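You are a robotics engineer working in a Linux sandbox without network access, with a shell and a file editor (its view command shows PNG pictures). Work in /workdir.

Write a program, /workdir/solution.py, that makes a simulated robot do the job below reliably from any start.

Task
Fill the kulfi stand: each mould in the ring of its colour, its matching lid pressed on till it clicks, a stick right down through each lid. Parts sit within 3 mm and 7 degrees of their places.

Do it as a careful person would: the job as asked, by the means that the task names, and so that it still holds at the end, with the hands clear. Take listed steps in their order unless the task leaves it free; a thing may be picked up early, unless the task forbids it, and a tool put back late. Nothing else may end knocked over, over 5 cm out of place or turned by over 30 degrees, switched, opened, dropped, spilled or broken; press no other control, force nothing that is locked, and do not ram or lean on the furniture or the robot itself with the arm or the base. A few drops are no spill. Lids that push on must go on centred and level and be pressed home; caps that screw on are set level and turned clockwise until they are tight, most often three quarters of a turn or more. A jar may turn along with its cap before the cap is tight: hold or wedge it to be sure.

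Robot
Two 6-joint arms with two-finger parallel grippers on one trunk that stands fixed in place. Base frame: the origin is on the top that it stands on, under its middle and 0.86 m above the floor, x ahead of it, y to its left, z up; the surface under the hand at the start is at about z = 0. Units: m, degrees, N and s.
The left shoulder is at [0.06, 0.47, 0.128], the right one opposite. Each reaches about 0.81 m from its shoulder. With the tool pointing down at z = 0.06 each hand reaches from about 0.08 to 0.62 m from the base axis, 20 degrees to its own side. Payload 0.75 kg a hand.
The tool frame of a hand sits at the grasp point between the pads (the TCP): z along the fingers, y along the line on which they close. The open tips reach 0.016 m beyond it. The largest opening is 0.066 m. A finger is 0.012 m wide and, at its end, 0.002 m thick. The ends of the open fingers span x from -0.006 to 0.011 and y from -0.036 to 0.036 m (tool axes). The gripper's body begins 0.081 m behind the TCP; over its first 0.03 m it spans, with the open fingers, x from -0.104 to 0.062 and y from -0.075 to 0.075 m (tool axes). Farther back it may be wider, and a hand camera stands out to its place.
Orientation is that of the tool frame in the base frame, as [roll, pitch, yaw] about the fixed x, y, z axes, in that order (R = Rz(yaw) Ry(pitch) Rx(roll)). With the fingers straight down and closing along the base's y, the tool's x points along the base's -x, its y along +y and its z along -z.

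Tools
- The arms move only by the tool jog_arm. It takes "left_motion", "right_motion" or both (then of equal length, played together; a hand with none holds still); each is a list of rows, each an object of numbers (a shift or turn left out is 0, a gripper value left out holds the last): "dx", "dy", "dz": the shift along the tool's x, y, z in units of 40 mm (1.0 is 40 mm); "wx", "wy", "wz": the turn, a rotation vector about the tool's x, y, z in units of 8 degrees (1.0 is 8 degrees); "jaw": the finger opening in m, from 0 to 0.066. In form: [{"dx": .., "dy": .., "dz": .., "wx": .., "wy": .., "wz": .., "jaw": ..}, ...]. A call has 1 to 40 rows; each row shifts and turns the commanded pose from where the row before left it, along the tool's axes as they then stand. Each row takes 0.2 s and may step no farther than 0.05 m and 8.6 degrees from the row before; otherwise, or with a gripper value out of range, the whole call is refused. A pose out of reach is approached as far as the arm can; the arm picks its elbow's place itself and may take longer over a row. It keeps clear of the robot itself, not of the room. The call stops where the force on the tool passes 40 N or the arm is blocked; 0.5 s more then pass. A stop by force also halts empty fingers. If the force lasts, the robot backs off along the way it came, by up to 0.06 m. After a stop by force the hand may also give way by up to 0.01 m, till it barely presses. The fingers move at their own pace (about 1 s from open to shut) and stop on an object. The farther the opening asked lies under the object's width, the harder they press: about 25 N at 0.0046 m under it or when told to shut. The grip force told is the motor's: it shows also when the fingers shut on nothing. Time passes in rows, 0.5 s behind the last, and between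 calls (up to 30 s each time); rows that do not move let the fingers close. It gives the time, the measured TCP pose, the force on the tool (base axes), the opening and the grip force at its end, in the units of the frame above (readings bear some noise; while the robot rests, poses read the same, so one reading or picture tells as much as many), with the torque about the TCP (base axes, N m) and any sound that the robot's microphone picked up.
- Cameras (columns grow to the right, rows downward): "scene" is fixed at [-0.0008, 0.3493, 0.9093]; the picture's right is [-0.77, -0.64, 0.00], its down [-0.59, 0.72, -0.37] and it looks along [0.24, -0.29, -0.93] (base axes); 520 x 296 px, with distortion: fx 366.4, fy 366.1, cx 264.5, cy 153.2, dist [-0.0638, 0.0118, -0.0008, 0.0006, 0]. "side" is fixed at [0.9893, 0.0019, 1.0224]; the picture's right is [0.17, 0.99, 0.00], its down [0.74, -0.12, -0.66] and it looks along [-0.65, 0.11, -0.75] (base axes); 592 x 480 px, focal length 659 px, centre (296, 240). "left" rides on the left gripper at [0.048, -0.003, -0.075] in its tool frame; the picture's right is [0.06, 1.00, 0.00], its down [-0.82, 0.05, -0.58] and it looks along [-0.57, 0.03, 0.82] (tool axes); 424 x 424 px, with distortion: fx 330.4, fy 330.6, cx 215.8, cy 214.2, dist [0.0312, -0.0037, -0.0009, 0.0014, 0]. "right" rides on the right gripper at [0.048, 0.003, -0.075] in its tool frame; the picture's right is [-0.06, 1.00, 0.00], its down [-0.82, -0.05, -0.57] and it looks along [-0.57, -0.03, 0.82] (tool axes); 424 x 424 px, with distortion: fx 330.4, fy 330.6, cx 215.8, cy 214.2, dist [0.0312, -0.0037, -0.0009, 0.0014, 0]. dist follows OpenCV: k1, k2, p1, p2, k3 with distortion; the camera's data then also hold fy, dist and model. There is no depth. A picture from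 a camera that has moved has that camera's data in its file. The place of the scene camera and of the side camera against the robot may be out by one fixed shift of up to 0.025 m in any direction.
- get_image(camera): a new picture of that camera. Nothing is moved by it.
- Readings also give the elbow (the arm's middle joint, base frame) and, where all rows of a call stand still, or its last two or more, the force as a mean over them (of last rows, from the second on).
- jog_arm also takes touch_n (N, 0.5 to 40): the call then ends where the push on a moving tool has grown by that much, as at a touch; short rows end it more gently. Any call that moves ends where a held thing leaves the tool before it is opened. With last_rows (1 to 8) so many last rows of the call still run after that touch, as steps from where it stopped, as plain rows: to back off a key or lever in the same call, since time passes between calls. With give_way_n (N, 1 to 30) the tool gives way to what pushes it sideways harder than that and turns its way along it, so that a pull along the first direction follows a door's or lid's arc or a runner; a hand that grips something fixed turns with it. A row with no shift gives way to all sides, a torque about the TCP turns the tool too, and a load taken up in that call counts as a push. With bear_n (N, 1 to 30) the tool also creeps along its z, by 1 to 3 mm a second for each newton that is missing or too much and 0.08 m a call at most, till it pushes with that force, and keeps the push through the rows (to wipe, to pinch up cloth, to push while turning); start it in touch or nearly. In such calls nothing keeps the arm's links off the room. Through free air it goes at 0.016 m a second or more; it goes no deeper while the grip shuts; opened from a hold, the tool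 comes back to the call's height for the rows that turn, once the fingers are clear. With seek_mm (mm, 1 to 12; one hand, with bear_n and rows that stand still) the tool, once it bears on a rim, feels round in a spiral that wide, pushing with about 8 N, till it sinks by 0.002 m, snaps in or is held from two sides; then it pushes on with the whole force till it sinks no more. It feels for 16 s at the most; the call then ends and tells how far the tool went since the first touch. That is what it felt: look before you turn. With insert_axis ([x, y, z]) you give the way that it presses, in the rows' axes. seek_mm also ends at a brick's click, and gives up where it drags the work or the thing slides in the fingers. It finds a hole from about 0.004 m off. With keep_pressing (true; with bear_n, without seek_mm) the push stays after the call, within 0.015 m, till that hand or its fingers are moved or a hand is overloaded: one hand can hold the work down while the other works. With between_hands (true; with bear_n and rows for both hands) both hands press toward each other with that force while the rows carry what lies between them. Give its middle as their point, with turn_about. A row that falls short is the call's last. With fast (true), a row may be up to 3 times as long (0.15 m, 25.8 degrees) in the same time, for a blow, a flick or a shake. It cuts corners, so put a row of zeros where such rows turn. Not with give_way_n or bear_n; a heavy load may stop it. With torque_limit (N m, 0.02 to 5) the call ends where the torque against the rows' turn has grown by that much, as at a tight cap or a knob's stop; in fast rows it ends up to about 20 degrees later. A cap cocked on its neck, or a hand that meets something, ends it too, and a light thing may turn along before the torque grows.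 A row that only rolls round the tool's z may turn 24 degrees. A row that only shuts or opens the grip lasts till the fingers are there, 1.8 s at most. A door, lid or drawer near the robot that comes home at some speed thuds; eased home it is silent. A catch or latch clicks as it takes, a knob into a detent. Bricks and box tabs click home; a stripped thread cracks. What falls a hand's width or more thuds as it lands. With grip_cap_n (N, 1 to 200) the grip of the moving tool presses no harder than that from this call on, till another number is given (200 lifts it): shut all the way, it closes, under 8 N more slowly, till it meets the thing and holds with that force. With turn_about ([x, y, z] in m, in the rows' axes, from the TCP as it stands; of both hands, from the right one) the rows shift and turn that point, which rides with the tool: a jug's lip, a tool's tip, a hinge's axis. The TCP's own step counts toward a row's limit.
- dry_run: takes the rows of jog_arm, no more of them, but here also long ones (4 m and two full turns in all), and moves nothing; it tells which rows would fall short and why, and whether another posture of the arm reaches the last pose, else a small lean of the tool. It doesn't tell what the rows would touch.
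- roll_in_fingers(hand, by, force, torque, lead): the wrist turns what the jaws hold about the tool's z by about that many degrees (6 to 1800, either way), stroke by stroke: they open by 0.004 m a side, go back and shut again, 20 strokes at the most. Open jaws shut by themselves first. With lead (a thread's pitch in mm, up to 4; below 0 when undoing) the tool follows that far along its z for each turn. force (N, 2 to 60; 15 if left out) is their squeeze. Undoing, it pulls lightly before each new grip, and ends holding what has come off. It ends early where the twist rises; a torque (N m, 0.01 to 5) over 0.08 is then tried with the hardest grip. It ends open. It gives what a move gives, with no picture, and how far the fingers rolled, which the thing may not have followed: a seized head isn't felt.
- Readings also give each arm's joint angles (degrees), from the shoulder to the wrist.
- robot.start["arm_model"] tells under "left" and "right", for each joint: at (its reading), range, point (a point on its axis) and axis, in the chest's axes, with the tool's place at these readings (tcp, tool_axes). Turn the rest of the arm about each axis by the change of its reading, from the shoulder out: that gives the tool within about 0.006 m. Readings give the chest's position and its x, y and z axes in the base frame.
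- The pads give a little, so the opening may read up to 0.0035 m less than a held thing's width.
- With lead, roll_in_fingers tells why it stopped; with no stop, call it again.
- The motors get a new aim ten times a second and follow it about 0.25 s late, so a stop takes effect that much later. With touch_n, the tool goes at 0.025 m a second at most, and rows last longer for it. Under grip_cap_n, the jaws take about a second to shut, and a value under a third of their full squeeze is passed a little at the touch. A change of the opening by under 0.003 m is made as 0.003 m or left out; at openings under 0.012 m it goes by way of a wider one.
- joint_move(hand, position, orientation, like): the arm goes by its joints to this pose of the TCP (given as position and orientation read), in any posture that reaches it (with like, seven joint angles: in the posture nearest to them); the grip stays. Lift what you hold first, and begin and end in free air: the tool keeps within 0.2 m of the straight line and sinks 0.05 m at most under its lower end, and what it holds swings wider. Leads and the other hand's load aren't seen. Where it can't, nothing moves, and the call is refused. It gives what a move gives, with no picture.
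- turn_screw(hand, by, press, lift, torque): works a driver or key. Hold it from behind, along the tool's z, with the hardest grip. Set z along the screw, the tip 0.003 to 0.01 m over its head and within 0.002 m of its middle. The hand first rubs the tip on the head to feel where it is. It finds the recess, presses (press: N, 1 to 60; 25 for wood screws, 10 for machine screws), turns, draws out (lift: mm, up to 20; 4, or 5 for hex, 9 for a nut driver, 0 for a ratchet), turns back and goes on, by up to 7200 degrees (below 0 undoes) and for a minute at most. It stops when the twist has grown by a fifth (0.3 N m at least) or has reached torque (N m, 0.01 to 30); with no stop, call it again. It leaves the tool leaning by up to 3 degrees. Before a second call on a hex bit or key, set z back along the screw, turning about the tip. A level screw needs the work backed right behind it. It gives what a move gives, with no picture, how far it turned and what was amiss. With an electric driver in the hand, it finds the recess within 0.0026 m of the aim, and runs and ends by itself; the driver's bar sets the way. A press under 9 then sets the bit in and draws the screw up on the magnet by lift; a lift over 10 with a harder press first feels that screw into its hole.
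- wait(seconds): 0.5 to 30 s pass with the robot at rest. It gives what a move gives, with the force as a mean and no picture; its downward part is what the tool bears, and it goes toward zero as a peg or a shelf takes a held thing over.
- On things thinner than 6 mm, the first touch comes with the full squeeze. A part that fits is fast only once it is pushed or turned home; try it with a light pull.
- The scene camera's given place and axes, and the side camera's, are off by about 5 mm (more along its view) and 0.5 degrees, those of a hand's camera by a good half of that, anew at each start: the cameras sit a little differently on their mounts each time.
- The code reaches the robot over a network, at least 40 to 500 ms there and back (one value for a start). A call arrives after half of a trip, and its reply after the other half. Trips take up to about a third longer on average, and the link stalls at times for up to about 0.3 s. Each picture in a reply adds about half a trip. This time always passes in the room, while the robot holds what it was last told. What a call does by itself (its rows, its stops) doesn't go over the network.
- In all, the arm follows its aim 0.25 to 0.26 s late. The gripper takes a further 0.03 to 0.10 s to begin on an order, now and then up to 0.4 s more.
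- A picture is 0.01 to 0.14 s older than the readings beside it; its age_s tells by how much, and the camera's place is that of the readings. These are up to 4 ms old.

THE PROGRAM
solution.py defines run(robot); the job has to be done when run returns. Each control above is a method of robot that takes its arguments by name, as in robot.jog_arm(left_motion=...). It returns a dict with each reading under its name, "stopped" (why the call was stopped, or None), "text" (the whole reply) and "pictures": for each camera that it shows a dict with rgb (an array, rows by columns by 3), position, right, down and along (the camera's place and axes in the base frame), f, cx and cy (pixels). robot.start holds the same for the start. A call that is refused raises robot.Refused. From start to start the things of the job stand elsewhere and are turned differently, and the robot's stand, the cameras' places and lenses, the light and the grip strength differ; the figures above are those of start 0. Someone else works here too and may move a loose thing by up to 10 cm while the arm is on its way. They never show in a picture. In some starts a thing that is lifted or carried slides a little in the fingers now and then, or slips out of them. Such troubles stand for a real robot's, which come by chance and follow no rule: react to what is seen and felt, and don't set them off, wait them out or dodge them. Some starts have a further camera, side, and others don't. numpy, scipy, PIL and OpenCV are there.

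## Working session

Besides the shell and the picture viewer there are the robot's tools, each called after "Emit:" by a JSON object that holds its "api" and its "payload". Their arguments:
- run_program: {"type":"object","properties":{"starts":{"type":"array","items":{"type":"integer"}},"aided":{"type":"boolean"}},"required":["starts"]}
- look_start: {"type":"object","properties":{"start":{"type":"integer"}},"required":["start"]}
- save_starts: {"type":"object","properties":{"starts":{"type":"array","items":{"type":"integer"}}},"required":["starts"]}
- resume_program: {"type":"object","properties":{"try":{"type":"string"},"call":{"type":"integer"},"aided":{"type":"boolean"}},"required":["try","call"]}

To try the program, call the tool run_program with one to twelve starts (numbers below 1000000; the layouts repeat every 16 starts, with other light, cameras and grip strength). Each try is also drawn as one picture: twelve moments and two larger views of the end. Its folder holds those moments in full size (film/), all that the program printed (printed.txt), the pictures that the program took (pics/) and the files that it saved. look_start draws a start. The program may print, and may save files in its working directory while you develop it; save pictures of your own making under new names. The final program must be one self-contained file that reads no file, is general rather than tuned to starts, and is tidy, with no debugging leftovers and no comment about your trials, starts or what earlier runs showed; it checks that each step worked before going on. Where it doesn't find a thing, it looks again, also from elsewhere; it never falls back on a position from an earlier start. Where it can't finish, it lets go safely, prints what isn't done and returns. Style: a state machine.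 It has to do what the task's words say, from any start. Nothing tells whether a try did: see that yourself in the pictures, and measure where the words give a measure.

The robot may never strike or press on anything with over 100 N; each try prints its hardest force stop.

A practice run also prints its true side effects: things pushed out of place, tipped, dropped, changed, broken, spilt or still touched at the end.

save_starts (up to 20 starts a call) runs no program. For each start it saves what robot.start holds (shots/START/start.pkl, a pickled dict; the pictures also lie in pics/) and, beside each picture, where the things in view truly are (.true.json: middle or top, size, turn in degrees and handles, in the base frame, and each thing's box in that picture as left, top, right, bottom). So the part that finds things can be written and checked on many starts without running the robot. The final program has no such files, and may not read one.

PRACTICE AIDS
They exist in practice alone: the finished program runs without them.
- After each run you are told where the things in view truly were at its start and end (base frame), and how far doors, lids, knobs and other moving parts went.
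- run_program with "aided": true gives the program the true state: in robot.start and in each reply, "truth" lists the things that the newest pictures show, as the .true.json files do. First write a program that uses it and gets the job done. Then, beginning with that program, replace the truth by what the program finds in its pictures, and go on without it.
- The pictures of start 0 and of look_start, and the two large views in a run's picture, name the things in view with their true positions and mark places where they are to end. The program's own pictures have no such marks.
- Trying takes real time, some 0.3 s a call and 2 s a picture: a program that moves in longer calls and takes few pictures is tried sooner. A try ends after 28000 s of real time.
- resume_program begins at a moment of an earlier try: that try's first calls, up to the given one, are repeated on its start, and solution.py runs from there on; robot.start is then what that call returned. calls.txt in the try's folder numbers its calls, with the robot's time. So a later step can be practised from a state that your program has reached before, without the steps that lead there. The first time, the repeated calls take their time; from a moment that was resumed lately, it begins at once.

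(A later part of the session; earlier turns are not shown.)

```bash
cd /workdir && cat src/b_vision.py
```

```text
# --------------------------------------------------------------------------------------- vision

UNKNOWN = 2


def disc(radius):
    return cv2.getStructuringElement(cv2.MORPH_ELLIPSE, (2 * radius + 1,) * 2)


def grown(mask, radius):
    return cv2.dilate(mask.astype(np.uint8), disc(radius)) > 0


def draw_hulls(size, hulls):
    image = np.zeros(size, np.uint8)
    for pixels in hulls:
        cv2.fillConvexPoly(image, cv2.convexHull(np.int32(pixels * 8 + 0.5)), 1, shift=3)
    return image > 0


def camera_pose(picture):
    u, _, v = np.linalg.svd(np.column_stack([picture["right"], picture["down"], picture["along"]]))
    return Pose(np.array(picture["position"], float), u @ v)


class View:
    """A picture with the place of its camera, and the pixels that the fingers hide."""

    def __init__(self, picture, camera):
        self.camera = camera
        self.rgb = np.asarray(picture["rgb"], np.float32)
        self.size = self.rgb.shape[:2]
        self.focal = np.array([picture["f"], picture.get("fy", picture["f"])])
        self.centre = np.array([picture["cx"], picture["cy"]])
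        self.distortion = np.array(picture.get("dist", np.zeros(5)), float)
        self.hsv = cv2.cvtColor(cv2.GaussianBlur(self.rgb, (0, 0), 0.7) / 255, cv2.COLOR_RGB2HSV)
        self.hidden = np.zeros(self.size, bool)
        self.joints = None

    def chroma(self, colour):
        """A channel that is high on this colour, and near zero on grey and on the other colours."""
        r, g, b = np.moveaxis(self.rgb, 2, 0)
        measures = {"red": [r - g, r - b], "green": [g - r, g - b], "blue": [b - r, b - (r + g) / 2],
                    "yellow": [r - b, g - b], "wood": [r - b, 1.7 * (g - b), 2 * b - r / 2]}
        return np.maximum(np.min(measures[colour], axis=0), 0)

    def mask(self, colour):
        hue, tolerance, saturation = HUES[colour]
        return ((np.abs(wrap(self.hsv[..., 0] - hue)) < tolerance) & (self.hsv[..., 1] > saturation)
                & (self.hsv[..., 1] * self.hsv[..., 2] > (0.13 if colour == "wood" else 0.05)) & ~self.hidden)

    def project(self, points):
        local = (np.asarray(points) - self.camera.p) @ self.camera.R
        depth = np.maximum(local[..., 2], 1e-3)
        x, y = local[..., 0] / depth, local[..., 1] / depth
        k1, k2, p1, p2, k3 = self.distortion
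        r2 = np.minimum(x * x + y * y, 2.0)
        k = 1 + r2 * (k1 + r2 * (k2 + r2 * k3))
        skew = np.where(r2 < 2.0, 1.0, 0.0)
        bent = [x * k + skew * (2 * p1 * x * y + p2 * (r2 + 2 * x * x)),
                y * k + skew * (p1 * (r2 + 2 * y * y) + 2 * p2 * x * y)]
        return np.clip(np.stack(bent, -1) * self.focal + self.centre, -1e4, 1e4)

    def on_level(self, pixel, z):
        """Where the ray through a pixel meets the height z; None where it looks away."""
        matrix = np.array([[self.focal[0], 0, self.centre[0]], [0, self.focal[1], self.centre[1]], [0, 0, 1]])
        x, y = cv2.undistortPoints(np.array([[pixel]], float), matrix, self.distortion)[0, 0]
        ray = self.camera.R @ [x, y, 1]
        return self.camera.p + ray * (z - self.camera.p[2]) / ray[2] if ray[2] < -0.1 else None

    def sample(self, image, pixels, outside=0.0):
        return map_coordinates(np.asarray(image, np.float32), [pixels[..., 1], pixels[..., 0]], order=1, cval=outside)

    def shows(self, pixels):
        return self.sample(self.hidden, pixels, 1.0) < 0.01

    def silhouette(self, pieces, grow):
        ahead = [points for points in pieces if ((points - self.camera.p) @ self.camera.R[:, 2]).min() > 0.005]
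        return grown(draw_hulls(self.size, [self.project(points) for points in ahead]), grow)

    def cover(self, parts, grow):
        return self.silhouette([piece for part in parts for piece in part.pieces(24)], grow)

    def labels(self, colour, known=()):
        """For each pixel: is it of this colour, is it background, or can nothing be told (UNKNOWN)?"""
        labels = self.mask(colour).astype(np.uint8)
        others = np.any([self.mask(other) for other in COLOURS if other != colour], axis=0) & (labels == 0)
        dark = (self.hsv[..., 2] < 0.13) & (labels == 0)
        labels[others | dark | self.hidden | self.cover(known, 2)] = UNKNOWN
        return labels

    def overlap(self, part, labels):
        """The share of a part that can be judged here, how much of that has its colour, and how much around it."""
        hulls = [self.project(points) for points in part.pieces(16)]
        low, high = np.floor(np.vstack(hulls).min(0)) - 6, np.ceil(np.vstack(hulls).max(0)) + 6
        if np.any(high < 0) or np.any(low > self.size[::-1]) or np.any(high - low > 700):
            return 0.0, 0.0, 0.0
        patch = cv2.warpAffine(labels, np.column_stack([np.eye(2), -low]), np.int32(high - low).tolist(),
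                               flags=cv2.INTER_NEAREST, borderValue=UNKNOWN)
        inside = draw_hulls(patch.shape, [hull - low for hull in hulls])
        within, around = patch[inside], patch[grown(inside, 4) & ~grown(inside, 1)]
        within, around = within[within != UNKNOWN], around[around != UNKNOWN]
        return len(within) / max(inside.sum(), 1), within.sum() / (len(within) + 1), around.sum() / (len(around) + 1)

    def outline(self, part):
        """Points along a part's outline in this picture, and their outward normals."""
        hulls, runs = [], []
        for points in part.pieces():
            pixels = self.project(points)
            order = cv2.convexHull(np.float32(pixels), returnPoints=False)[:, 0]
            order = np.append(order, order[0])
            steps = np.diff(pixels[order], axis=0)
            run = np.append(0, np.cumsum(np.linalg.norm(steps, axis=1) + 1e-9))
            marks = np.linspace(0, run[-1], int(np.clip(run[-1] / 2, 4, 200)), endpoint=False)
            i = np.searchsorted(run, marks, "right") - 1
            share = ((marks - run[i]) / (run[i + 1] - run[i]))[:, None]
            normals = steps[i][:, ::-1] * [1, -1] / (run[i + 1] - run[i])[:, None]
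            runs.append((points[order[i]] * (1 - share) + points[order[i + 1]] * share, normals))
            hulls.append(np.float32(pixels[order]))
        for k, (points, normals) in enumerate(runs):
            for hull in hulls[:k] + hulls[k + 1:]:
                free = [cv2.pointPolygonTest(hull, pixel, True) < -2 for pixel in self.project(points).tolist()]
                points, normals = points[free], normals[free]
            runs[k] = (points, normals)
        return np.vstack([run[0] for run in runs]), np.vstack([run[1] for run in runs])

    def bore(self, lid):
        """Points round the hole in a lid, and their inward normals; none where the hole cannot be made out."""
        rim = Pose(lid.foot, frame_about(lid.axis)).apply(circle(BORE_RADIUS, BORE_TOP, 24))
        pixels = self.project(rim)
        inward = pixels.mean(0) - pixels
        radii = np.linalg.norm(inward, axis=1)
        plain = radii.min() > 3 and angle_between(lid.axis, self.camera.p - lid.foot) < 48
        return (rim, inward / radii[:, None]) if plain else (rim[:0], inward[:0])

    def edges(self, colour, pixels, normals, reach, shaded=True):
        """Where a colour ends along each normal, to a fraction of a pixel; if `shaded`, its shadows count with it."""
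        along = np.arange(-reach - 5, reach + 5.1, 0.5)
        line = pixels[:, None] + normals[:, None] * along[:, None]
        across = (normals[:, ::-1] * [1, -1])[:, None]

        def drops(channel):
            profile = sum(self.sample(channel, line + k * across, np.nan) for k in (-1, 0, 1)) / 3
            return np.nan_to_num(profile[:, :-4] - profile[:, 4:], nan=-1e3)

        chroma, along = self.chroma(colour), along[2:-2]
        drop = drops(chroma)
        purity = drops(chroma / (self.rgb.max(2) + 25)) if shaded else drop
        rough = np.argmax(np.where(np.abs(along) <= reach, purity, -1e4), axis=1)
        best = np.argmax(np.where(np.abs(along - along[rough, None] + 0.5) <= 1, drop, -1e4), axis=1)
        window = np.clip(best[:, None] + np.arange(-3, 4), 0, len(along) - 1)
        near = np.take_along_axis(drop, window, 1)
        weight = np.clip(near - near[:, 3:4] / 2, 1e-9, None)
        found = pixels + normals * ((weight * along[window]).sum(1) / weight.sum(1))[:, None]
        clear = (near[:, 3] > 7) & (near[:, 3] >= near[:, 2:5].max(1)) & (near.min(1) > -500)
        return found, clear & self.shows(found)


@dataclass
class Fit:
    """A part as measured: the share of its outline that was in view, and of that the share found."""
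    part: Part
    seen: float
    quality: float


def fit_part(views, guess, shift, tilt, reaches=(8, 5, 3, 2), clutter=()):
    """Move a guessed part till its outline lies on the colour edges of the views.

    `shift` (x, y, z) and `tilt` (degrees) tell how far the guess may be out. `clutter` lists parts
    that hide this one or merge with it; their pixels are left out.
    """
    frame, pivot = frame_about(guess.axis), guess.middle
    spread = np.append(np.broadcast_to(shift, 3), np.radians([tilt, tilt]))
    covers = [view.cover(clutter, 3) for view in views]

    def motion(x):
        R = from_rotvec(frame[:, :2] @ (x[3:] * spread[3:]))
        return Pose(pivot + x[:3] * spread[:3] - R @ pivot, R)

    def misses(x, matches):
        moved = motion(x)
        return np.concatenate([((view.project(moved.apply(points)) - found) * normals).sum(1)
                               for view, points, found, normals in matches])

    x = np.zeros(5)
    for reach in reaches:
        matches, total, visible = [], 0, 0
        part = guess.carried(motion(x))
        for view, cover in zip(views, covers):
            for outer in (True, False) if part.kind == "lid" else (True,):
                points, normals = view.outline(part) if outer else view.bore(part)
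                pixels = view.project(points)
                shown = view.shows(pixels) & ~(outer & (view.sample(cover, pixels) > 0.01))
                found, clear = view.edges(part.colour, pixels, normals, reach, outer and part.kind != "stick")
                keep = shown & clear
                matches.append((view, motion(x).inverse().apply(points[keep]), found[keep], normals[keep]))
                total, visible = total + len(points), visible + shown.sum()
        if len(misses(x, matches)) < 10:
            return Fit(guess, visible / max(total, 1), 0.0)
        for _ in range(4):
            error = misses(x, matches)
            slope = np.column_stack([(misses(x + 1e-3 * e, matches) - error) / 1e-3 for e in np.eye(5)])
            weight = 0.3 / (1 + (error / (0.3 * reach)) ** 2)
            x = x - np.linalg.solve(slope.T @ (slope * weight[:, None]) + np.eye(5), slope.T @ (weight * error) + x)
    return Fit(guess.carried(motion(x)), visible / total, float((np.abs(misses(x, matches)) < 1.2).sum() / visible))


def level_grid(centre, half, step):
    span = np.arange(-half, half + step / 2, step)
    x, y = np.meshgrid(span, span, indexing="ij")
    return centre + np.stack([x, y, np.zeros_like(x)], -1)


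def find_ring(view, colour, centre, half):
    """The middle of the best empty ring of this colour around a place, or None."""
    step = 0.002
    grid = level_grid(np.array([centre[0], centre[1], RING_TOP]), half + 0.04, step)
    top_down = view.sample(view.mask(colour), view.project(grid))
    radius = np.linalg.norm(level_grid(np.zeros(3), 0.038, step), axis=-1)
    band = (radius > RING_INNER + 0.001) & (radius < RING_OUTER - 0.001)
    hole, around = radius < RING_INNER - 0.005, (radius > RING_OUTER + 0.003) & (radius < 0.038)
    kernel = band / band.sum() - hole / hole.sum() - around / around.sum()
    score = cv2.filter2D(top_down, -1, np.float32(kernel), borderType=cv2.BORDER_CONSTANT)
    best = np.unravel_index(np.argmax(score), score.shape)
    return grid[best] if score[best] > 0.45 else None


@dataclass
class Stand:
    """The stand's middle at ring height, the heading of its row, and each colour's place in the row."""
    centre: np.ndarray
    heading: float
    slots: dict

    @property
    def pose(self):
        return Pose(self.centre, rot_z(np.radians(self.heading)))

    def local(self, colour):
        return np.array([self.slots[colour] * RING_PITCH, 0.0, 0.0])

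    def ring(self, colour):
        return Part("ring", colour, self.pose.apply(self.local(colour)), UP)


def find_stand(view):
    """The stand, if the view shows its four rings in a row."""
    rings = [find_ring(view, colour, (0.35, 0.0), 0.65) for colour in COLOURS]
    if any(ring is None for ring in rings):
        return None
    centre = np.mean(rings, axis=0)
    row = unit(max((a - b for a in rings for b in rings), key=np.linalg.norm))
    places = np.argsort(np.argsort((rings - centre) @ row)) - 1.5
    stand = Stand(centre, heading_of(row), dict(zip(COLOURS, places)))
    even = all(flat_distance(stand.ring(colour).foot, ring) < 0.015 for colour, ring in zip(COLOURS, rings))
    return stand if even else None


def ring_marks(view, stand, colour, reach):
    """Edge points of an empty ring: where they lie on the stand, where in the picture, and their normals."""
    marks = []
    for radius, outward in ((RING_OUTER, 1), (RING_INNER, -1)):
        radial = circle(1.0, 0.0, 40)
        points = stand.local(colour) + radius * radial
        if outward < 0:
            far_wall = ((stand.pose.inverse().apply(view.camera.p) - points) * radial).sum(1) < 0
            points[far_wall, 2] -= RING_DEPTH
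        pixels = view.project(stand.pose.apply(points))
        tangents = view.project(stand.pose.apply(points + 1e-4 * np.cross(UP, radial))) - pixels
        normals = -outward * tangents[:, ::-1] * [1, -1] / (np.linalg.norm(tangents, axis=1)[:, None] + 1e-12)
        found, clear = view.edges(colour, pixels, normals, reach)
        marks.append(np.hstack([points, found, normals])[clear])
    return np.vstack(marks)


def attitudes(kind, colour):
    """The ways in which a loose part can come to rest, each standing on the origin."""
    slope, count = {"mould": (0.09, 12), "stick": (0.055, 24), "lid": (0.0, 0)}[kind]
    axes = [UP] + [unit(toward(360 * k / count) + slope * UP) for k in range(count)]
    parts = [Part(kind, colour, np.zeros(3), axis) for axis in axes]
    return [part.shifted(-part.bottom * UP) for part in parts]


class Search:
    """Finds the loose parts of one colour that agree with all of several views."""

    def __init__(self, views, colour, known, area):
        self.views, self.colour, self.known, self.area = views, colour, list(known), area
        self.labels = [view.labels(colour, known) for view in views]

    def score(self, part):
        seen, filled, spilt = np.transpose([view.overlap(part, own) for view, own in zip(self.views, self.labels)])
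        return float(seen @ (filled - 0.7 * spilt) / (seen.sum() + 0.4))

    def blobs(self, view, labels):
        """The middles of the patches that are about as large as a part, or as a stick's knob."""
        scale = view.focal[0] / (view.camera.p[2] * 1.15)
        least, most, neck = (0.008, 0.035, 0.004) if self.colour == "wood" else (0.022, 0.085, 0.001)
        mask = cv2.morphologyEx(np.uint8(labels == 1), cv2.MORPH_OPEN, disc(max(1, round(neck * scale))))
        for contour in cv2.findContours(mask, cv2.RETR_EXTERNAL, cv2.CHAIN_APPROX_SIMPLE)[0]:
            moments = cv2.moments(cv2.convexHull(contour))
            if least < np.sqrt(moments["m00"]) / scale < most:
                yield np.array([moments["m10"], moments["m01"]]) / moments["m00"]

    def guesses(self, kind):
        """For each patch in each view, the resting places of such a part that would explain it best."""
        resting = attitudes(kind, self.colour)
        for view, labels in zip(self.views, self.labels):
            for pixel in self.blobs(view, labels):
                rated = []
                for part in resting:
                    mark = part.at({"mould": 0.042, "lid": 0.008, "stick": 0.094}[kind])
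                    for level in (BOARD_TOP - 0.002, RING_TOP):
                        place = view.on_level(pixel, level + mark[2])
                        if place is not None and self.area.holds(place, level):
                            guess = part.shifted(place - mark)
                            guess.sunk = HOLDER_DEPTH * (kind == "stick" and part.tilt < 1)
                            seen, filled, spilt = view.overlap(guess, labels)
                            rated.append((np.sqrt(seen) * (filled - spilt) + (part.tilt < 1), guess))
                yield from (guess for _, guess in sorted(rated, key=lambda pair: -pair[0])[:3])

    def find(self, kinds):
        """The best match among these kinds of part, which is then set aside; None if nothing matches."""
        best, best_merit = None, 0.0
        for kind in kinds:
            tried = []
            for guess in sorted(self.guesses(kind), key=self.score, reverse=True):
                if any(np.linalg.norm(guess.middle - other.middle) < 0.008 and angle_between(guess.axis, other.axis) < 10
                       for other in tried):
                    continue
                tried.append(guess)
                upright = kind == "stick" and guess.tilt < 1
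                fit = fit_part(self.views, guess, (0.008, 0.008, 0.001 if upright else 0.004), 0.7 if upright else 12,
                               (12, 8, 5, 3, 2), self.known)
                score = self.score(fit.part)
                if score > 0.4 and fit.quality > (0.35 if kind == "stick" else 0.5) and score + fit.quality > best_merit:
                    best, best_merit = fit.part, score + fit.quality
                if score + fit.quality > 1.6 or len(tried) == 6:
                    break
        if best is not None:
            self.known.append(best)
            for view, labels in zip(self.views, self.labels):
                labels[view.cover([best], 3)] = UNKNOWN
        return best
```

```bash
cd /workdir && cat src/c_hand.py src/d_plan.py
```

```text
# ----------------------------------------------------------------------------------------- hand

OPEN = 0.066
PAD_X, TIP_Z = 0.003, 0.0155      # the pads' middle line and the fingertips, in the tool frame
LAG_AHEAD = np.radians([0.2, 0.15, 0.3, 0.05, 0.05, 0.05])
LAG_BACK = -np.radians([0.2, 0.75, 0.35, 0.05, 0.05, 0.05])
STIFFNESS = np.array([100, 250, 260, 40, 100, 40])     # of the joints, in N m per radian


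class Setback(Exception):
    """A step did not work out."""


def finger_pieces(gap):
    """Each finger as the corners of a convex body, in the tool frame."""
    corners = [(x, y, TIP_Z) for x in (-0.003, 0.0095) for y in (0.0, 0.003)]
    corners += [(x, y, -0.055) for x in (-0.016, 0.030) for y in (0.0, 0.016)]
    return [(np.array(corners) + [0, gap / 2, 0]) * [1, side, 1] for side in (1, -1)]


class Hand:
    """One arm with its gripper and camera. Poses are true ones, corrected by the calibration."""

    def __init__(self, robot, side):
        self.robot, self.side, self.chain = robot, side, Chain(side)
        self.errors = np.zeros(13)    # joint zeros (6), camera shift (3) and turn (3), height
        self.take(robot.start)
        self.aimed = self.joints
        self.mount = self.chain.forward(self.joints).inverse() @ camera_pose(robot.start["pictures"][side])

    def take(self, reply):
        read = Pose(np.array(reply[f"{self.side}_position"], float),
                    Rotation.from_euler("xyz", reply[f"{self.side}_orientation"], degrees=True).as_matrix())
        told = np.radians(np.delete(reply[f"{self.side}_joint angles"], 2))
        exact = self.chain.inverse(read, told)
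        self.joints = exact if exact is not None and np.abs(exact - told).max() < 0.02 else told
        self.gap = reply[f"{self.side}_finger_gap"]
        self.force = np.array(reply[f"{self.side}_ft_force"], float)
        self.reply = reply

    def pose_at(self, joints):
        return self.chain.forward(joints + self.errors[:6]).shifted(self.errors[12] * UP)

    def camera_at(self, joints):
        return self.pose_at(joints) @ Pose(self.errors[6:9], from_rotvec(self.errors[9:12])) @ self.mount

    def joints_for(self, pose, near=None):
        joints = self.chain.inverse(pose.shifted(-self.errors[12] * UP), near)
        return None if joints is None else joints - self.errors[:6]

    def raised(self, joints, height):
        """This posture lifted: straight up where the arm reaches that, else about the shoulder."""
        pose = self.pose_at(joints)
        lifted = self.joints_for(pose.shifted(height * UP), joints)
        if Chain.allows(lifted) and np.abs(lifted - joints).max() < 0.9:
            return lifted
        return joints - [0, height / max(flat_distance(pose.p, self.chain.shoulder), 0.3), 0, 0, 0, 0]

    @property
    def pose(self):
        return self.pose_at(self.joints)

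    def sees(self, held):
        """Does the camera show the foot of a part that is held like this, clear of the rest of it?"""
        foot, top = self.mount.inverse().apply([held.foot, held.at(held.height)])
        return np.abs(foot[:2]).max() < 0.58 * foot[2] and (held.kind != "stick" or angle_between(foot, top) > 13)

    def look(self):
        """A view from the hand's camera, with the fingers blanked out."""
        picture = self.robot.get_image(camera=self.side)["pictures"][self.side]
        joints = self.chain.inverse(camera_pose(picture) @ self.mount.inverse(), self.joints)
        if joints is not None and np.abs(joints - self.joints).max() < 0.03:
            self.joints = joints
        view = View(picture, self.camera_at(self.joints))
        view.joints = self.joints
        view.hidden = view.silhouette([self.pose.apply(piece) for piece in finger_pieces(self.gap)], 7)
        return view

    def rows(self, path, jaw=None):
        """The rows of a call that lead the commanded pose through these joint angles."""
        rows, last = [], self.chain.forward(self.aimed)
        for joints in path:
            start, end = last, self.chain.forward(joints)
            whole = start.inverse() @ end
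            count = int(max(np.linalg.norm(whole.p) / 0.048, np.linalg.norm(to_rotvec(whole.R)) / 0.145)) + 1
            for k in range(1, count + 1):
                pose = start.blend(end, k / count)
                step, last = last.inverse() @ pose, pose
                values = np.append(step.p / 0.04, np.degrees(to_rotvec(step.R)) / 8)
                rows.append(dict(zip(("dx", "dy", "dz", "wx", "wy", "wz"), values.tolist())))
        if jaw is not None:
            rows[0]["jaw"] = float(np.clip(jaw, 0, OPEN))
        return rows

    def follow(self, path, jaw=None, **options):
        """Command these joint angles one after the other."""
        rows = self.rows(path, jaw)
        for first in range(0, len(rows), 40):
            self.take(self.robot.jog_arm(**{f"{self.side}_motion": rows[first:first + 40]}, **options))
            if self.reply["stopped"]:
                self.aimed = self.joints
                raise Setback(self.reply["stopped"])
        self.aimed = path[-1]

    def line_path(self, target, step):
        """Joint angles along a straight line, eased at its ends."""
        origin, path = self.pose, [self.joints]
        turn = np.degrees(np.linalg.norm(to_rotvec(origin.R.T @ target.R)))
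        for share in ease(int(1.4 * max(np.linalg.norm(target.p - origin.p) / step, turn / 6)) + 1):
            path.append(self.joints_for(origin.blend(target, share), path[-1]))
            if path[-1] is None:
                raise Setback("out of reach")
        return path[1:]

    def reaches(self, target):
        """Does the robot's own check allow a short, straight move to this pose?"""
        reply = self.robot.dry_run(**{f"{self.side}_motion": self.rows(self.line_path(target, 0.03))})
        return f"{self.side} hand would fall short" not in reply

    def glide(self, path, jaw=None):
        """Follow a path through free air, each joint aimed ahead by as much as friction holds it back."""
        led, before, lead = [], self.joints, np.clip(self.aimed - self.joints, LAG_BACK, LAG_AHEAD)
        for joints in path:
            moves = np.abs(joints - before) > 0.002
            lead = np.where(moves, np.where(joints > before, LAG_AHEAD, LAG_BACK), lead)
            before = np.where(moves, joints, before)
            led.append(joints + lead)
        self.follow(led, jaw)
        if np.linalg.norm(self.pose.p - self.pose_at(path[-1]).p) > 0.02:
            self.aimed = self.joints
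            raise Setback("the arm fell short")
        self.aimed = self.aimed + 0.4 * (self.joints - path[-1])     # the command itself is never told

    def line(self, target, step=0.03, jaw=None):
        self.glide(self.line_path(target, step), jaw)

    def nudge(self, shift, step=0.008, **options):
        """Shift the command, so that it keeps its lead and friction changes little."""
        lead = self.aimed - self.joints
        path = [joints + lead for joints in self.line_path(self.pose.shifted(shift), step)]
        self.follow(path + path[-1:], **options)

    def centre(self, point, place, tolerance, tries=6):
        """Bring a point of the tool over a place. Its height is left alone: going up would reverse the friction."""
        for _ in range(tries):
            miss = (place - self.pose.apply(point)) * [1, 1, 0]
            if np.linalg.norm(miss) < tolerance:
                return
            self.nudge(0.8 * miss)

    def lower(self, point, height, force, step=0.004):
        """Let a point of the tool down to a height, unless it meets this force. Gives by how much it stayed above."""
        slack = 0.003 + force / 4000
        for attempt in range(4):
            left = self.pose.apply(point)[2] - height
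            if left < 0.0005 or slack <= 0:
                break
            drop = min(left, slack + 0.001) if attempt else left
            try:
                self.nudge(-drop * UP, step, touch_n=force)
            except Setback:
                break
            slack -= drop - (left - self.pose.apply(point)[2] + height)
        return self.pose.apply(point)[2] - height

    def push(self, rest, force):
        """From the joint angles at which the tool touches, push straight down with about this force."""
        height = self.chain.forward(rest).p[2]
        levers = np.array([self.chain.forward(rest + 1e-4 * e).p[2] - height for e in np.eye(6)]) / 1e-4
        self.follow([rest - force * levers / STIFFNESS] * 2)

    def jaws(self, gap, force=None):
        self.follow([self.aimed], gap, **({} if force is None else {"grip_cap_n": force}))


def ease(count):
    return (1 - np.cos(np.pi * np.arange(1, count + 1) / count)) / 2


def joint_path(stops, step=6.5):
    """Joint angles along a line through these postures, eased at its ends and at most `step` degrees apart."""
    legs = np.degrees(np.abs(np.diff(stops, axis=0)) * [1.6, 1.8, 1.4, 1, 1, 1]).max(1)
    run = np.append(0, np.cumsum(legs + 1e-6))
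    marks = run[-1] * ease(int(np.pi / 2 * run[-1] / step) + 2)
    return list(np.column_stack([np.interp(marks, run, angles) for angles in np.transpose(stops)]))


class Calibration:
    """Finds the arm's joint zeros, its camera's seat and the stand's place from views of the rings."""

    SPREAD = np.array([0.012, 0.012, 0.012, 0.035, 0.035, 0.035] + [0.003] * 3 + [0.006] * 3
                      + [0.003, 0.05, 0.05, 0.2])

    def __init__(self, hand, stand):
        self.hand, self.stand, self.views = hand, stand, []
        self.first = np.append(stand.centre[:2], np.radians(stand.heading))
        self.x = np.zeros(16)

    def adopt(self, x):
        self.hand.errors = x[:13] * self.SPREAD[:13]
        x0, y0, heading = self.first + x[13:] * self.SPREAD[13:]
        self.stand.centre, self.stand.heading = np.array([x0, y0, RING_TOP]), np.degrees(heading)
        for view, _ in self.views:
            view.camera = self.hand.camera_at(view.joints)

    def misses(self, x):
        self.adopt(x)
        return np.concatenate([((view.project(self.stand.pose.apply(m[:, :3])) - m[:, 3:5]) * m[:, 5:]).sum(1)
                               for view, m in self.views])

    def solve(self, scale):
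        self.x = least_squares(lambda x: np.append(self.misses(x) * 0.5, x), self.x, loss="soft_l1", f_scale=scale).x
        self.adopt(self.x)

    def add(self, view):
        """Take one more view into account. Gives whether it showed enough of the rings."""
        found = {colour: find_ring(view, colour, self.stand.ring(colour).foot, 0.03) for colour in COLOURS}
        centres = [np.concatenate([self.stand.local(colour), view.project(place), normal])
                   for colour, place in found.items() if place is not None for normal in np.eye(2)]
        if len(centres) < 4:
            return False
        self.views.append((view, np.array(centres * 10)))
        self.solve(3.0)
        for reach in (6, 3):
            self.views[-1] = (view, np.vstack([ring_marks(view, self.stand, colour, reach) for colour in COLOURS]))
            self.solve(0.5)
        return True

    @property
    def error(self):
        """The usual distance, in pixels, between the rings' edges and where they should lie."""
        return float(np.median(np.abs(self.misses(self.x))))


# ------------------------------------------------------------------------------------- planning

def box_points(*spans):
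    """Points on the faces of a box that has these spans along x, y and z."""
    grid = np.stack(np.meshgrid(*[np.linspace(a, b, int((b - a) / 0.016) + 2) for a, b in spans]), -1).reshape(-1, 3)
    return grid[np.any((grid == grid.min(0)) | (grid == grid.max(0)), axis=1)]


def finger_points(gap):
    return np.vstack([piece[:4] + share * (piece[4:] - piece[:4])
                      for piece in finger_pieces(gap) for share in np.linspace(0, 1.35, 12)])


def outside(excess):
    """The signed distance from a body, given by how far a point exceeds each of its bounds."""
    return np.linalg.norm(np.maximum(excess, 0), axis=0) + np.minimum(np.max(excess, axis=0), 0)


HAND_BODY = np.vstack([box_points((-0.035, 0.035), (-0.075, 0.075), (-0.111, -0.081)),     # the fingers' rail
                       box_points((-0.104, 0.062), (-0.03, 0.03), (-0.125, -0.081)),       # bracket and camera
                       box_points((-0.035, 0.035), (-0.035, 0.035), (-0.24, -0.125))])     # wrist
GRIP_POINT = np.array([PAD_X, 0.0, 0.005])
SIGHT = unit([-0.48, 0.0, 0.88])       # in the tool frame: the line from the camera that the fingers leave free
BACK_OFF = 0.07


@dataclass(frozen=True)
class Handling:
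    """How a kind of part is taken: where along it, how wide and how hard, and what opening shows a hold."""
    height: float
    opening: float
    force: float
    hold: tuple
    lift: float


HANDLING = {"mould": Handling(0.066, OPEN, 14, (0.034, 0.046), 0.05),
            "lid": Handling(0.016, 0.036, 22, (0.010, 0.018), 0.04),
            "stick": Handling(0.096, 0.036, 22, (0.009, 0.016), 0.055)}


class Area:
    """The work area around the stand. Anything may stand beyond it, so the arm stays inside."""

    def __init__(self, stand):
        across = toward(stand.heading - 90)
        self.pose = Pose(stand.centre * [1, 1, 0], rot_z(np.radians(stand.heading - 90 * np.sign(across[0]))))
        self.far, self.wide = 0.225, 0.38

    def local(self, points):
        return self.pose.inverse().apply(points)

    def holds(self, place, level):
        """Can a part rest there: on the top within reach of the work, or else on the stand?"""
        x, y, _ = self.local(place)
        if level > BOARD_TOP:
            return abs(x) < STAND_SIZE[1] and abs(y) < STAND_SIZE[0] / 2 + 0.02
        return -0.4 < x < self.far + 0.05 and abs(y) < self.wide + 0.03

    def take_in(self, part):
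        x, y, _ = self.local(part.middle)
        self.far, self.wide = max(self.far, x + 0.05), max(self.wide, abs(y) + 0.1)


class Planner:
    """Chooses poses and paths that the arm reaches with ease and that keep clear of all that is known."""

    def __init__(self, hand, area, parts, holders=(), failed_grips=()):
        self.hand, self.area, self.failed_grips = hand, area, failed_grips
        shoulder = hand.chain.shoulder * [1, 1, 0]
        cones = [(shoulder, UP, 0.016, 0.11, 0.11), (shoulder, UP, 0.17, 0.07, 0.07),
                 (shoulder - [0.12, 0, 0], UP, 0.07, 0.07, 0.07),
                 (np.zeros(3), UP, 0.07, 0.055, 0.04), (np.zeros(3), unit([-0.25, 0, 1]), 0.9, 0.03, 0.03)]
        cones += [(place * [1, 1, 0], UP, BOARD_TOP + HOLDER_DEPTH, 0.033, 0.033) for place in holders]
        for part in parts:
            for piece in SHAPES[part.kind]:
                (r0, h0), (r1, h1) = piece[0], piece[-1]
                cones.append((part.at(h0), part.axis, h1 - h0, *((KNOB_RADIUS,) * 2 if len(piece) > 3 else (r0, r1))))
        self.cones = [np.array(column) for column in zip(*cones)]

    def room(self, points):
        """How far the nearest of these points is from the robot's base and mast, the things and the area's bounds."""
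        foot, axis, length, low, high = self.cones
        along = points @ axis.T - (foot * axis).sum(1)
        apart = (points ** 2).sum(1)[:, None] - 2 * points @ foot.T + (foot ** 2).sum(1) - along ** 2
        radial = np.sqrt(np.maximum(apart, 0)) - low - (high - low) * np.clip(along / length, 0, 1)
        x, y, z = self.area.local(points).T
        stand = [np.abs(x) - STAND_SIZE[1] / 2, np.abs(y) - STAND_SIZE[0] / 2, z - RING_TOP]
        return min(outside([radial, np.maximum(-along, along - length)]).min(), outside(stand).min(),
                   self.area.far - x.max(), self.area.wide - np.abs(y).max())

    def slack(self, joints, gap, held=None, free=False):
        """The room that the arm has in this posture; in `free` flight the fingers also keep off the top."""
        pose, chain = self.hand.pose_at(joints), self.hand.chain
        body, fingers = pose.apply(HAND_BODY), pose.apply(finger_points(gap))
        if held is not None:
            fingers = np.vstack([fingers, *held.carried(pose).pieces(10)])
        upper = chain.elbow(joints) - chain.shoulder
        ahead = np.vstack([body[HAND_BODY[:, 2] > -0.13], fingers]) - chain.shoulder
        off_arm = np.linalg.norm(ahead - np.clip(ahead @ upper / (upper @ upper), 0, 1)[:, None] * upper, axis=1).min()
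        off_base = np.linalg.norm(backed_off(pose, 0.06).p - chain.shoulder + 0.078 * UP)
        return min(self.room(body) - 0.006, body[:, 2].min() - BOARD_TOP - 0.006, off_arm - 0.05, off_base - 0.175,
                   self.room(fingers) + 0.003, fingers[:, 2].min() - BOARD_TOP if free else 1.0)

    def strain(self, poses, gap, held=None, free=False):
        """How awkward a run of poses is for the arm; infinite where it cannot take them."""
        postures = [self.hand.joints_for(pose) for pose in poses]
        if not all(Chain.allows(q) and abs(q[4]) > 0.2 and q[4] * postures[0][4] > 0 for q in postures):
            return np.inf
        _, lift, elbow, roll, pitch, twist = np.degrees(postures).T
        cramp = np.maximum([-30 - lift, 35 - elbow, elbow - 150, 35 - np.abs(pitch)], 0)
        cost = (((cramp / 18) ** 2).sum(0) + (roll / 70) ** 2 + (twist / 250) ** 2).max()
        slack = min(self.slack(joints, gap, held, free) for joints in postures)
        outreach = max(self.area.local(pose.apply(HAND_BODY))[:, 0].max() for pose in poses) - self.area.far + 0.055
        return np.inf if slack < 0.004 else cost + 4 * max(1 - slack / 0.025, 0) ** 2 + (max(outreach, 0) / 0.013) ** 2

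    def grips(self, part, lean):
        """Poses that take a part with the fingers at this angle to its axis, the easiest first."""
        handling, found = HANDLING[part.kind], []
        for turn in range(0, 360, 15):
            grip = grip_pose(part, frame_about(part.axis) @ aim(turn, lean))
            if grip is not None:
                poses = [grip, backed_off(grip), grip.shifted(handling.lift * UP)]
                failures = sum(np.linalg.norm(other.p - grip.p) < 0.015 and np.trace(other.R.T @ grip.R) > 2.92
                               for other in self.failed_grips)
                found.append((self.strain(poses, handling.opening) + (grip.R[2, 1] / 0.3) ** 2 + 6 * failures, grip))
        return sorted((pair for pair in found if pair[0] < np.inf), key=lambda pair: pair[0])

    def release(self, held, goal, rise):
        """The easiest pose that sets a held part down as `goal`, coming from `rise` above, and its cost."""
        upright = turn_onto(held.axis, UP)
        poses = [pose_for(held, goal, frame_about(goal.axis) @ rot_z(np.radians(turn)) @ upright)
                 for turn in range(0, 360, 15)]
        costs = [self.strain([pose, pose.shifted(rise * UP), backed_off(pose, 0.04)], HANDLING[held.kind].opening)
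                 + (pose.R[2, 1] / 0.3) ** 2 if pose.R[2, 2] < 0.05 else np.inf for pose in poses]
        return min(costs), poses[int(np.argmin(costs))]

    def transfer(self, part, goal, rise):
        """The grip that best serves to bring a part to its goal, with its cost; no grip if there is none."""
        best = (np.inf, None)
        for lean in sorted(range(-100, 101, 5), key=abs):
            cost = (lean / 40) ** 2
            if cost > best[0]:
                break
            for strain, grip in self.grips(part, lean)[:1]:
                held = part.carried(grip.inverse())
                blind = goal.sunk > 0 and not self.hand.sees(held)
                cost += strain + self.release(held, goal, rise)[0] + blind * (20 if part.kind == "stick" else 2)
                best = min(best, (cost, grip), key=lambda pair: pair[0])
        return best

    def errand(self, part, seat, rise):
        """A grip for a part; and, where no grip serves its seat, a spot to lay it down on for a second grip."""
        cost, grip = self.transfer(part, seat, rise)
        if cost < (9 if part.kind == "mould" else 16):
            return grip, None
        for spot in self.spots(part)[:12]:
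            onward, _ = self.transfer(spot, seat, rise)
            if onward < 6 and (first := self.transfer(part, spot, 0.03)[1]) is not None:
                return first, spot
        if grip is None:
            raise Setback(f"the {part.name} cannot be reached")
        return grip, None

    def spots(self, part):
        """Free places on the board for a part, lying or standing as it does now; the roomiest first."""
        lying = part.tilt > 45 and part.kind != "lid"
        spots = []
        for resting in attitudes(part.kind, part.colour):
            if (80 < resting.tilt < 90) if lying else resting.tilt < 1:
                for x, y in ((x, y) for x in (-0.095, 0.095) for y in np.arange(-0.15, 0.22, 0.04)):
                    spot = resting.shifted(self.area.pose.apply([x, y, BOARD_TOP]) - resting.middle * [1, 1, 0])
                    spots.append((min(self.room(np.vstack(spot.pieces(10))), 0.03) - 0.05 * x, spot))
        return [spot for _, spot in sorted(spots, key=lambda pair: -pair[0])]

    def viewpoint(self, point, distance, heading, slant, held=None):
        """A pose from which the camera sees a point, looking about this way and this far off the vertical."""
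        best = (np.inf, None)
        options = [((swing / 35) ** 2 + (tip / 14) ** 2 + ((scale - 1) / 0.15) ** 2, swing, tip, scale)
                   for swing in range(-180, 180, 15) for tip in range(-20, 31, 10) for scale in (0.85, 1, 1.2)]
        for cost, swing, tip, scale in sorted(options):
            if cost > best[0]:
                break
            R = aim(heading + swing, slant + tip - angle_between(SIGHT, UP))
            pose = Pose(point - R @ (self.hand.mount.p + scale * distance * SIGHT), R)
            best = min(best, (cost + self.strain([pose], OPEN, held, free=True), pose), key=lambda pair: pair[0])
        return best[1]

    def route(self, target, gap, held=None):
        """The lowest path to a pose that has as much room as its two ends allow."""
        start, end = self.hand.joints, self.hand.joints_for(target)
        if end is None:
            raise Setback("out of reach")
        wanted = min(0.022, *(self.slack(joints, gap, held, free=True) - 0.002 for joints in (start, end)))
        best = (-np.inf, None)
        for height in (0.0, 0.03, 0.06, 0.1, 0.15, 0.2):
            top = max(self.hand.pose.p[2], target.p[2]) + height - 0.03
            stops = [self.hand.raised(joints, max(top - self.hand.pose_at(joints).p[2], height / 2)) for joints in (start, end)]
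            path = joint_path([start, *stops, end] if height else [start, end])
            slack = min(self.slack(joints, gap, held, free=True) for joints in path)
            best = max(best, (slack, path), key=lambda pair: pair[0])
            if slack >= wanted:
                break
        if best[0] < min(wanted, 0.003):
            raise Setback("no free way")
        return best[1]


def backed_off(pose, distance=BACK_OFF):
    return pose.shifted(-distance * pose.R[:, 2])


def pose_for(held, goal, R):
    """The tool pose, turned as nearly like R as may be, that puts a held part where `goal` is."""
    R = turn_onto(R @ held.axis, goal.axis) @ R
    return Pose(goal.foot - R @ held.foot, R)


def grip_pose(part, R):
    """The pose with this rotation that takes a part, the fingertips just clear of what lies under them."""
    handling = HANDLING[part.kind]
    if R[2, 2] > -0.5:
        return None
    height = handling.height - 0.006 * (part.kind == "mould") * np.linalg.norm(np.cross(R[:, 2], part.axis))
    pose = Pose(part.at(height) - R @ GRIP_POINT, R)
    tips = pose.apply(np.vstack([piece[:4] for piece in finger_pieces(handling.opening)]))
    if part.kind == "lid":
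        over_disc = ((tips - part.at(LID_DISC)) @ part.axis).min()
        return pose.shifted((0.001 - over_disc) * part.axis) if R[:, 2] @ part.axis < -0.41 else None
    lift = max(part.bottom + 0.002 - tips[:, 2].min(), 0.0) if part.tilt > 45 else 0.0
    return pose.shifted(lift * UP) if lift < 0.008 else None
```

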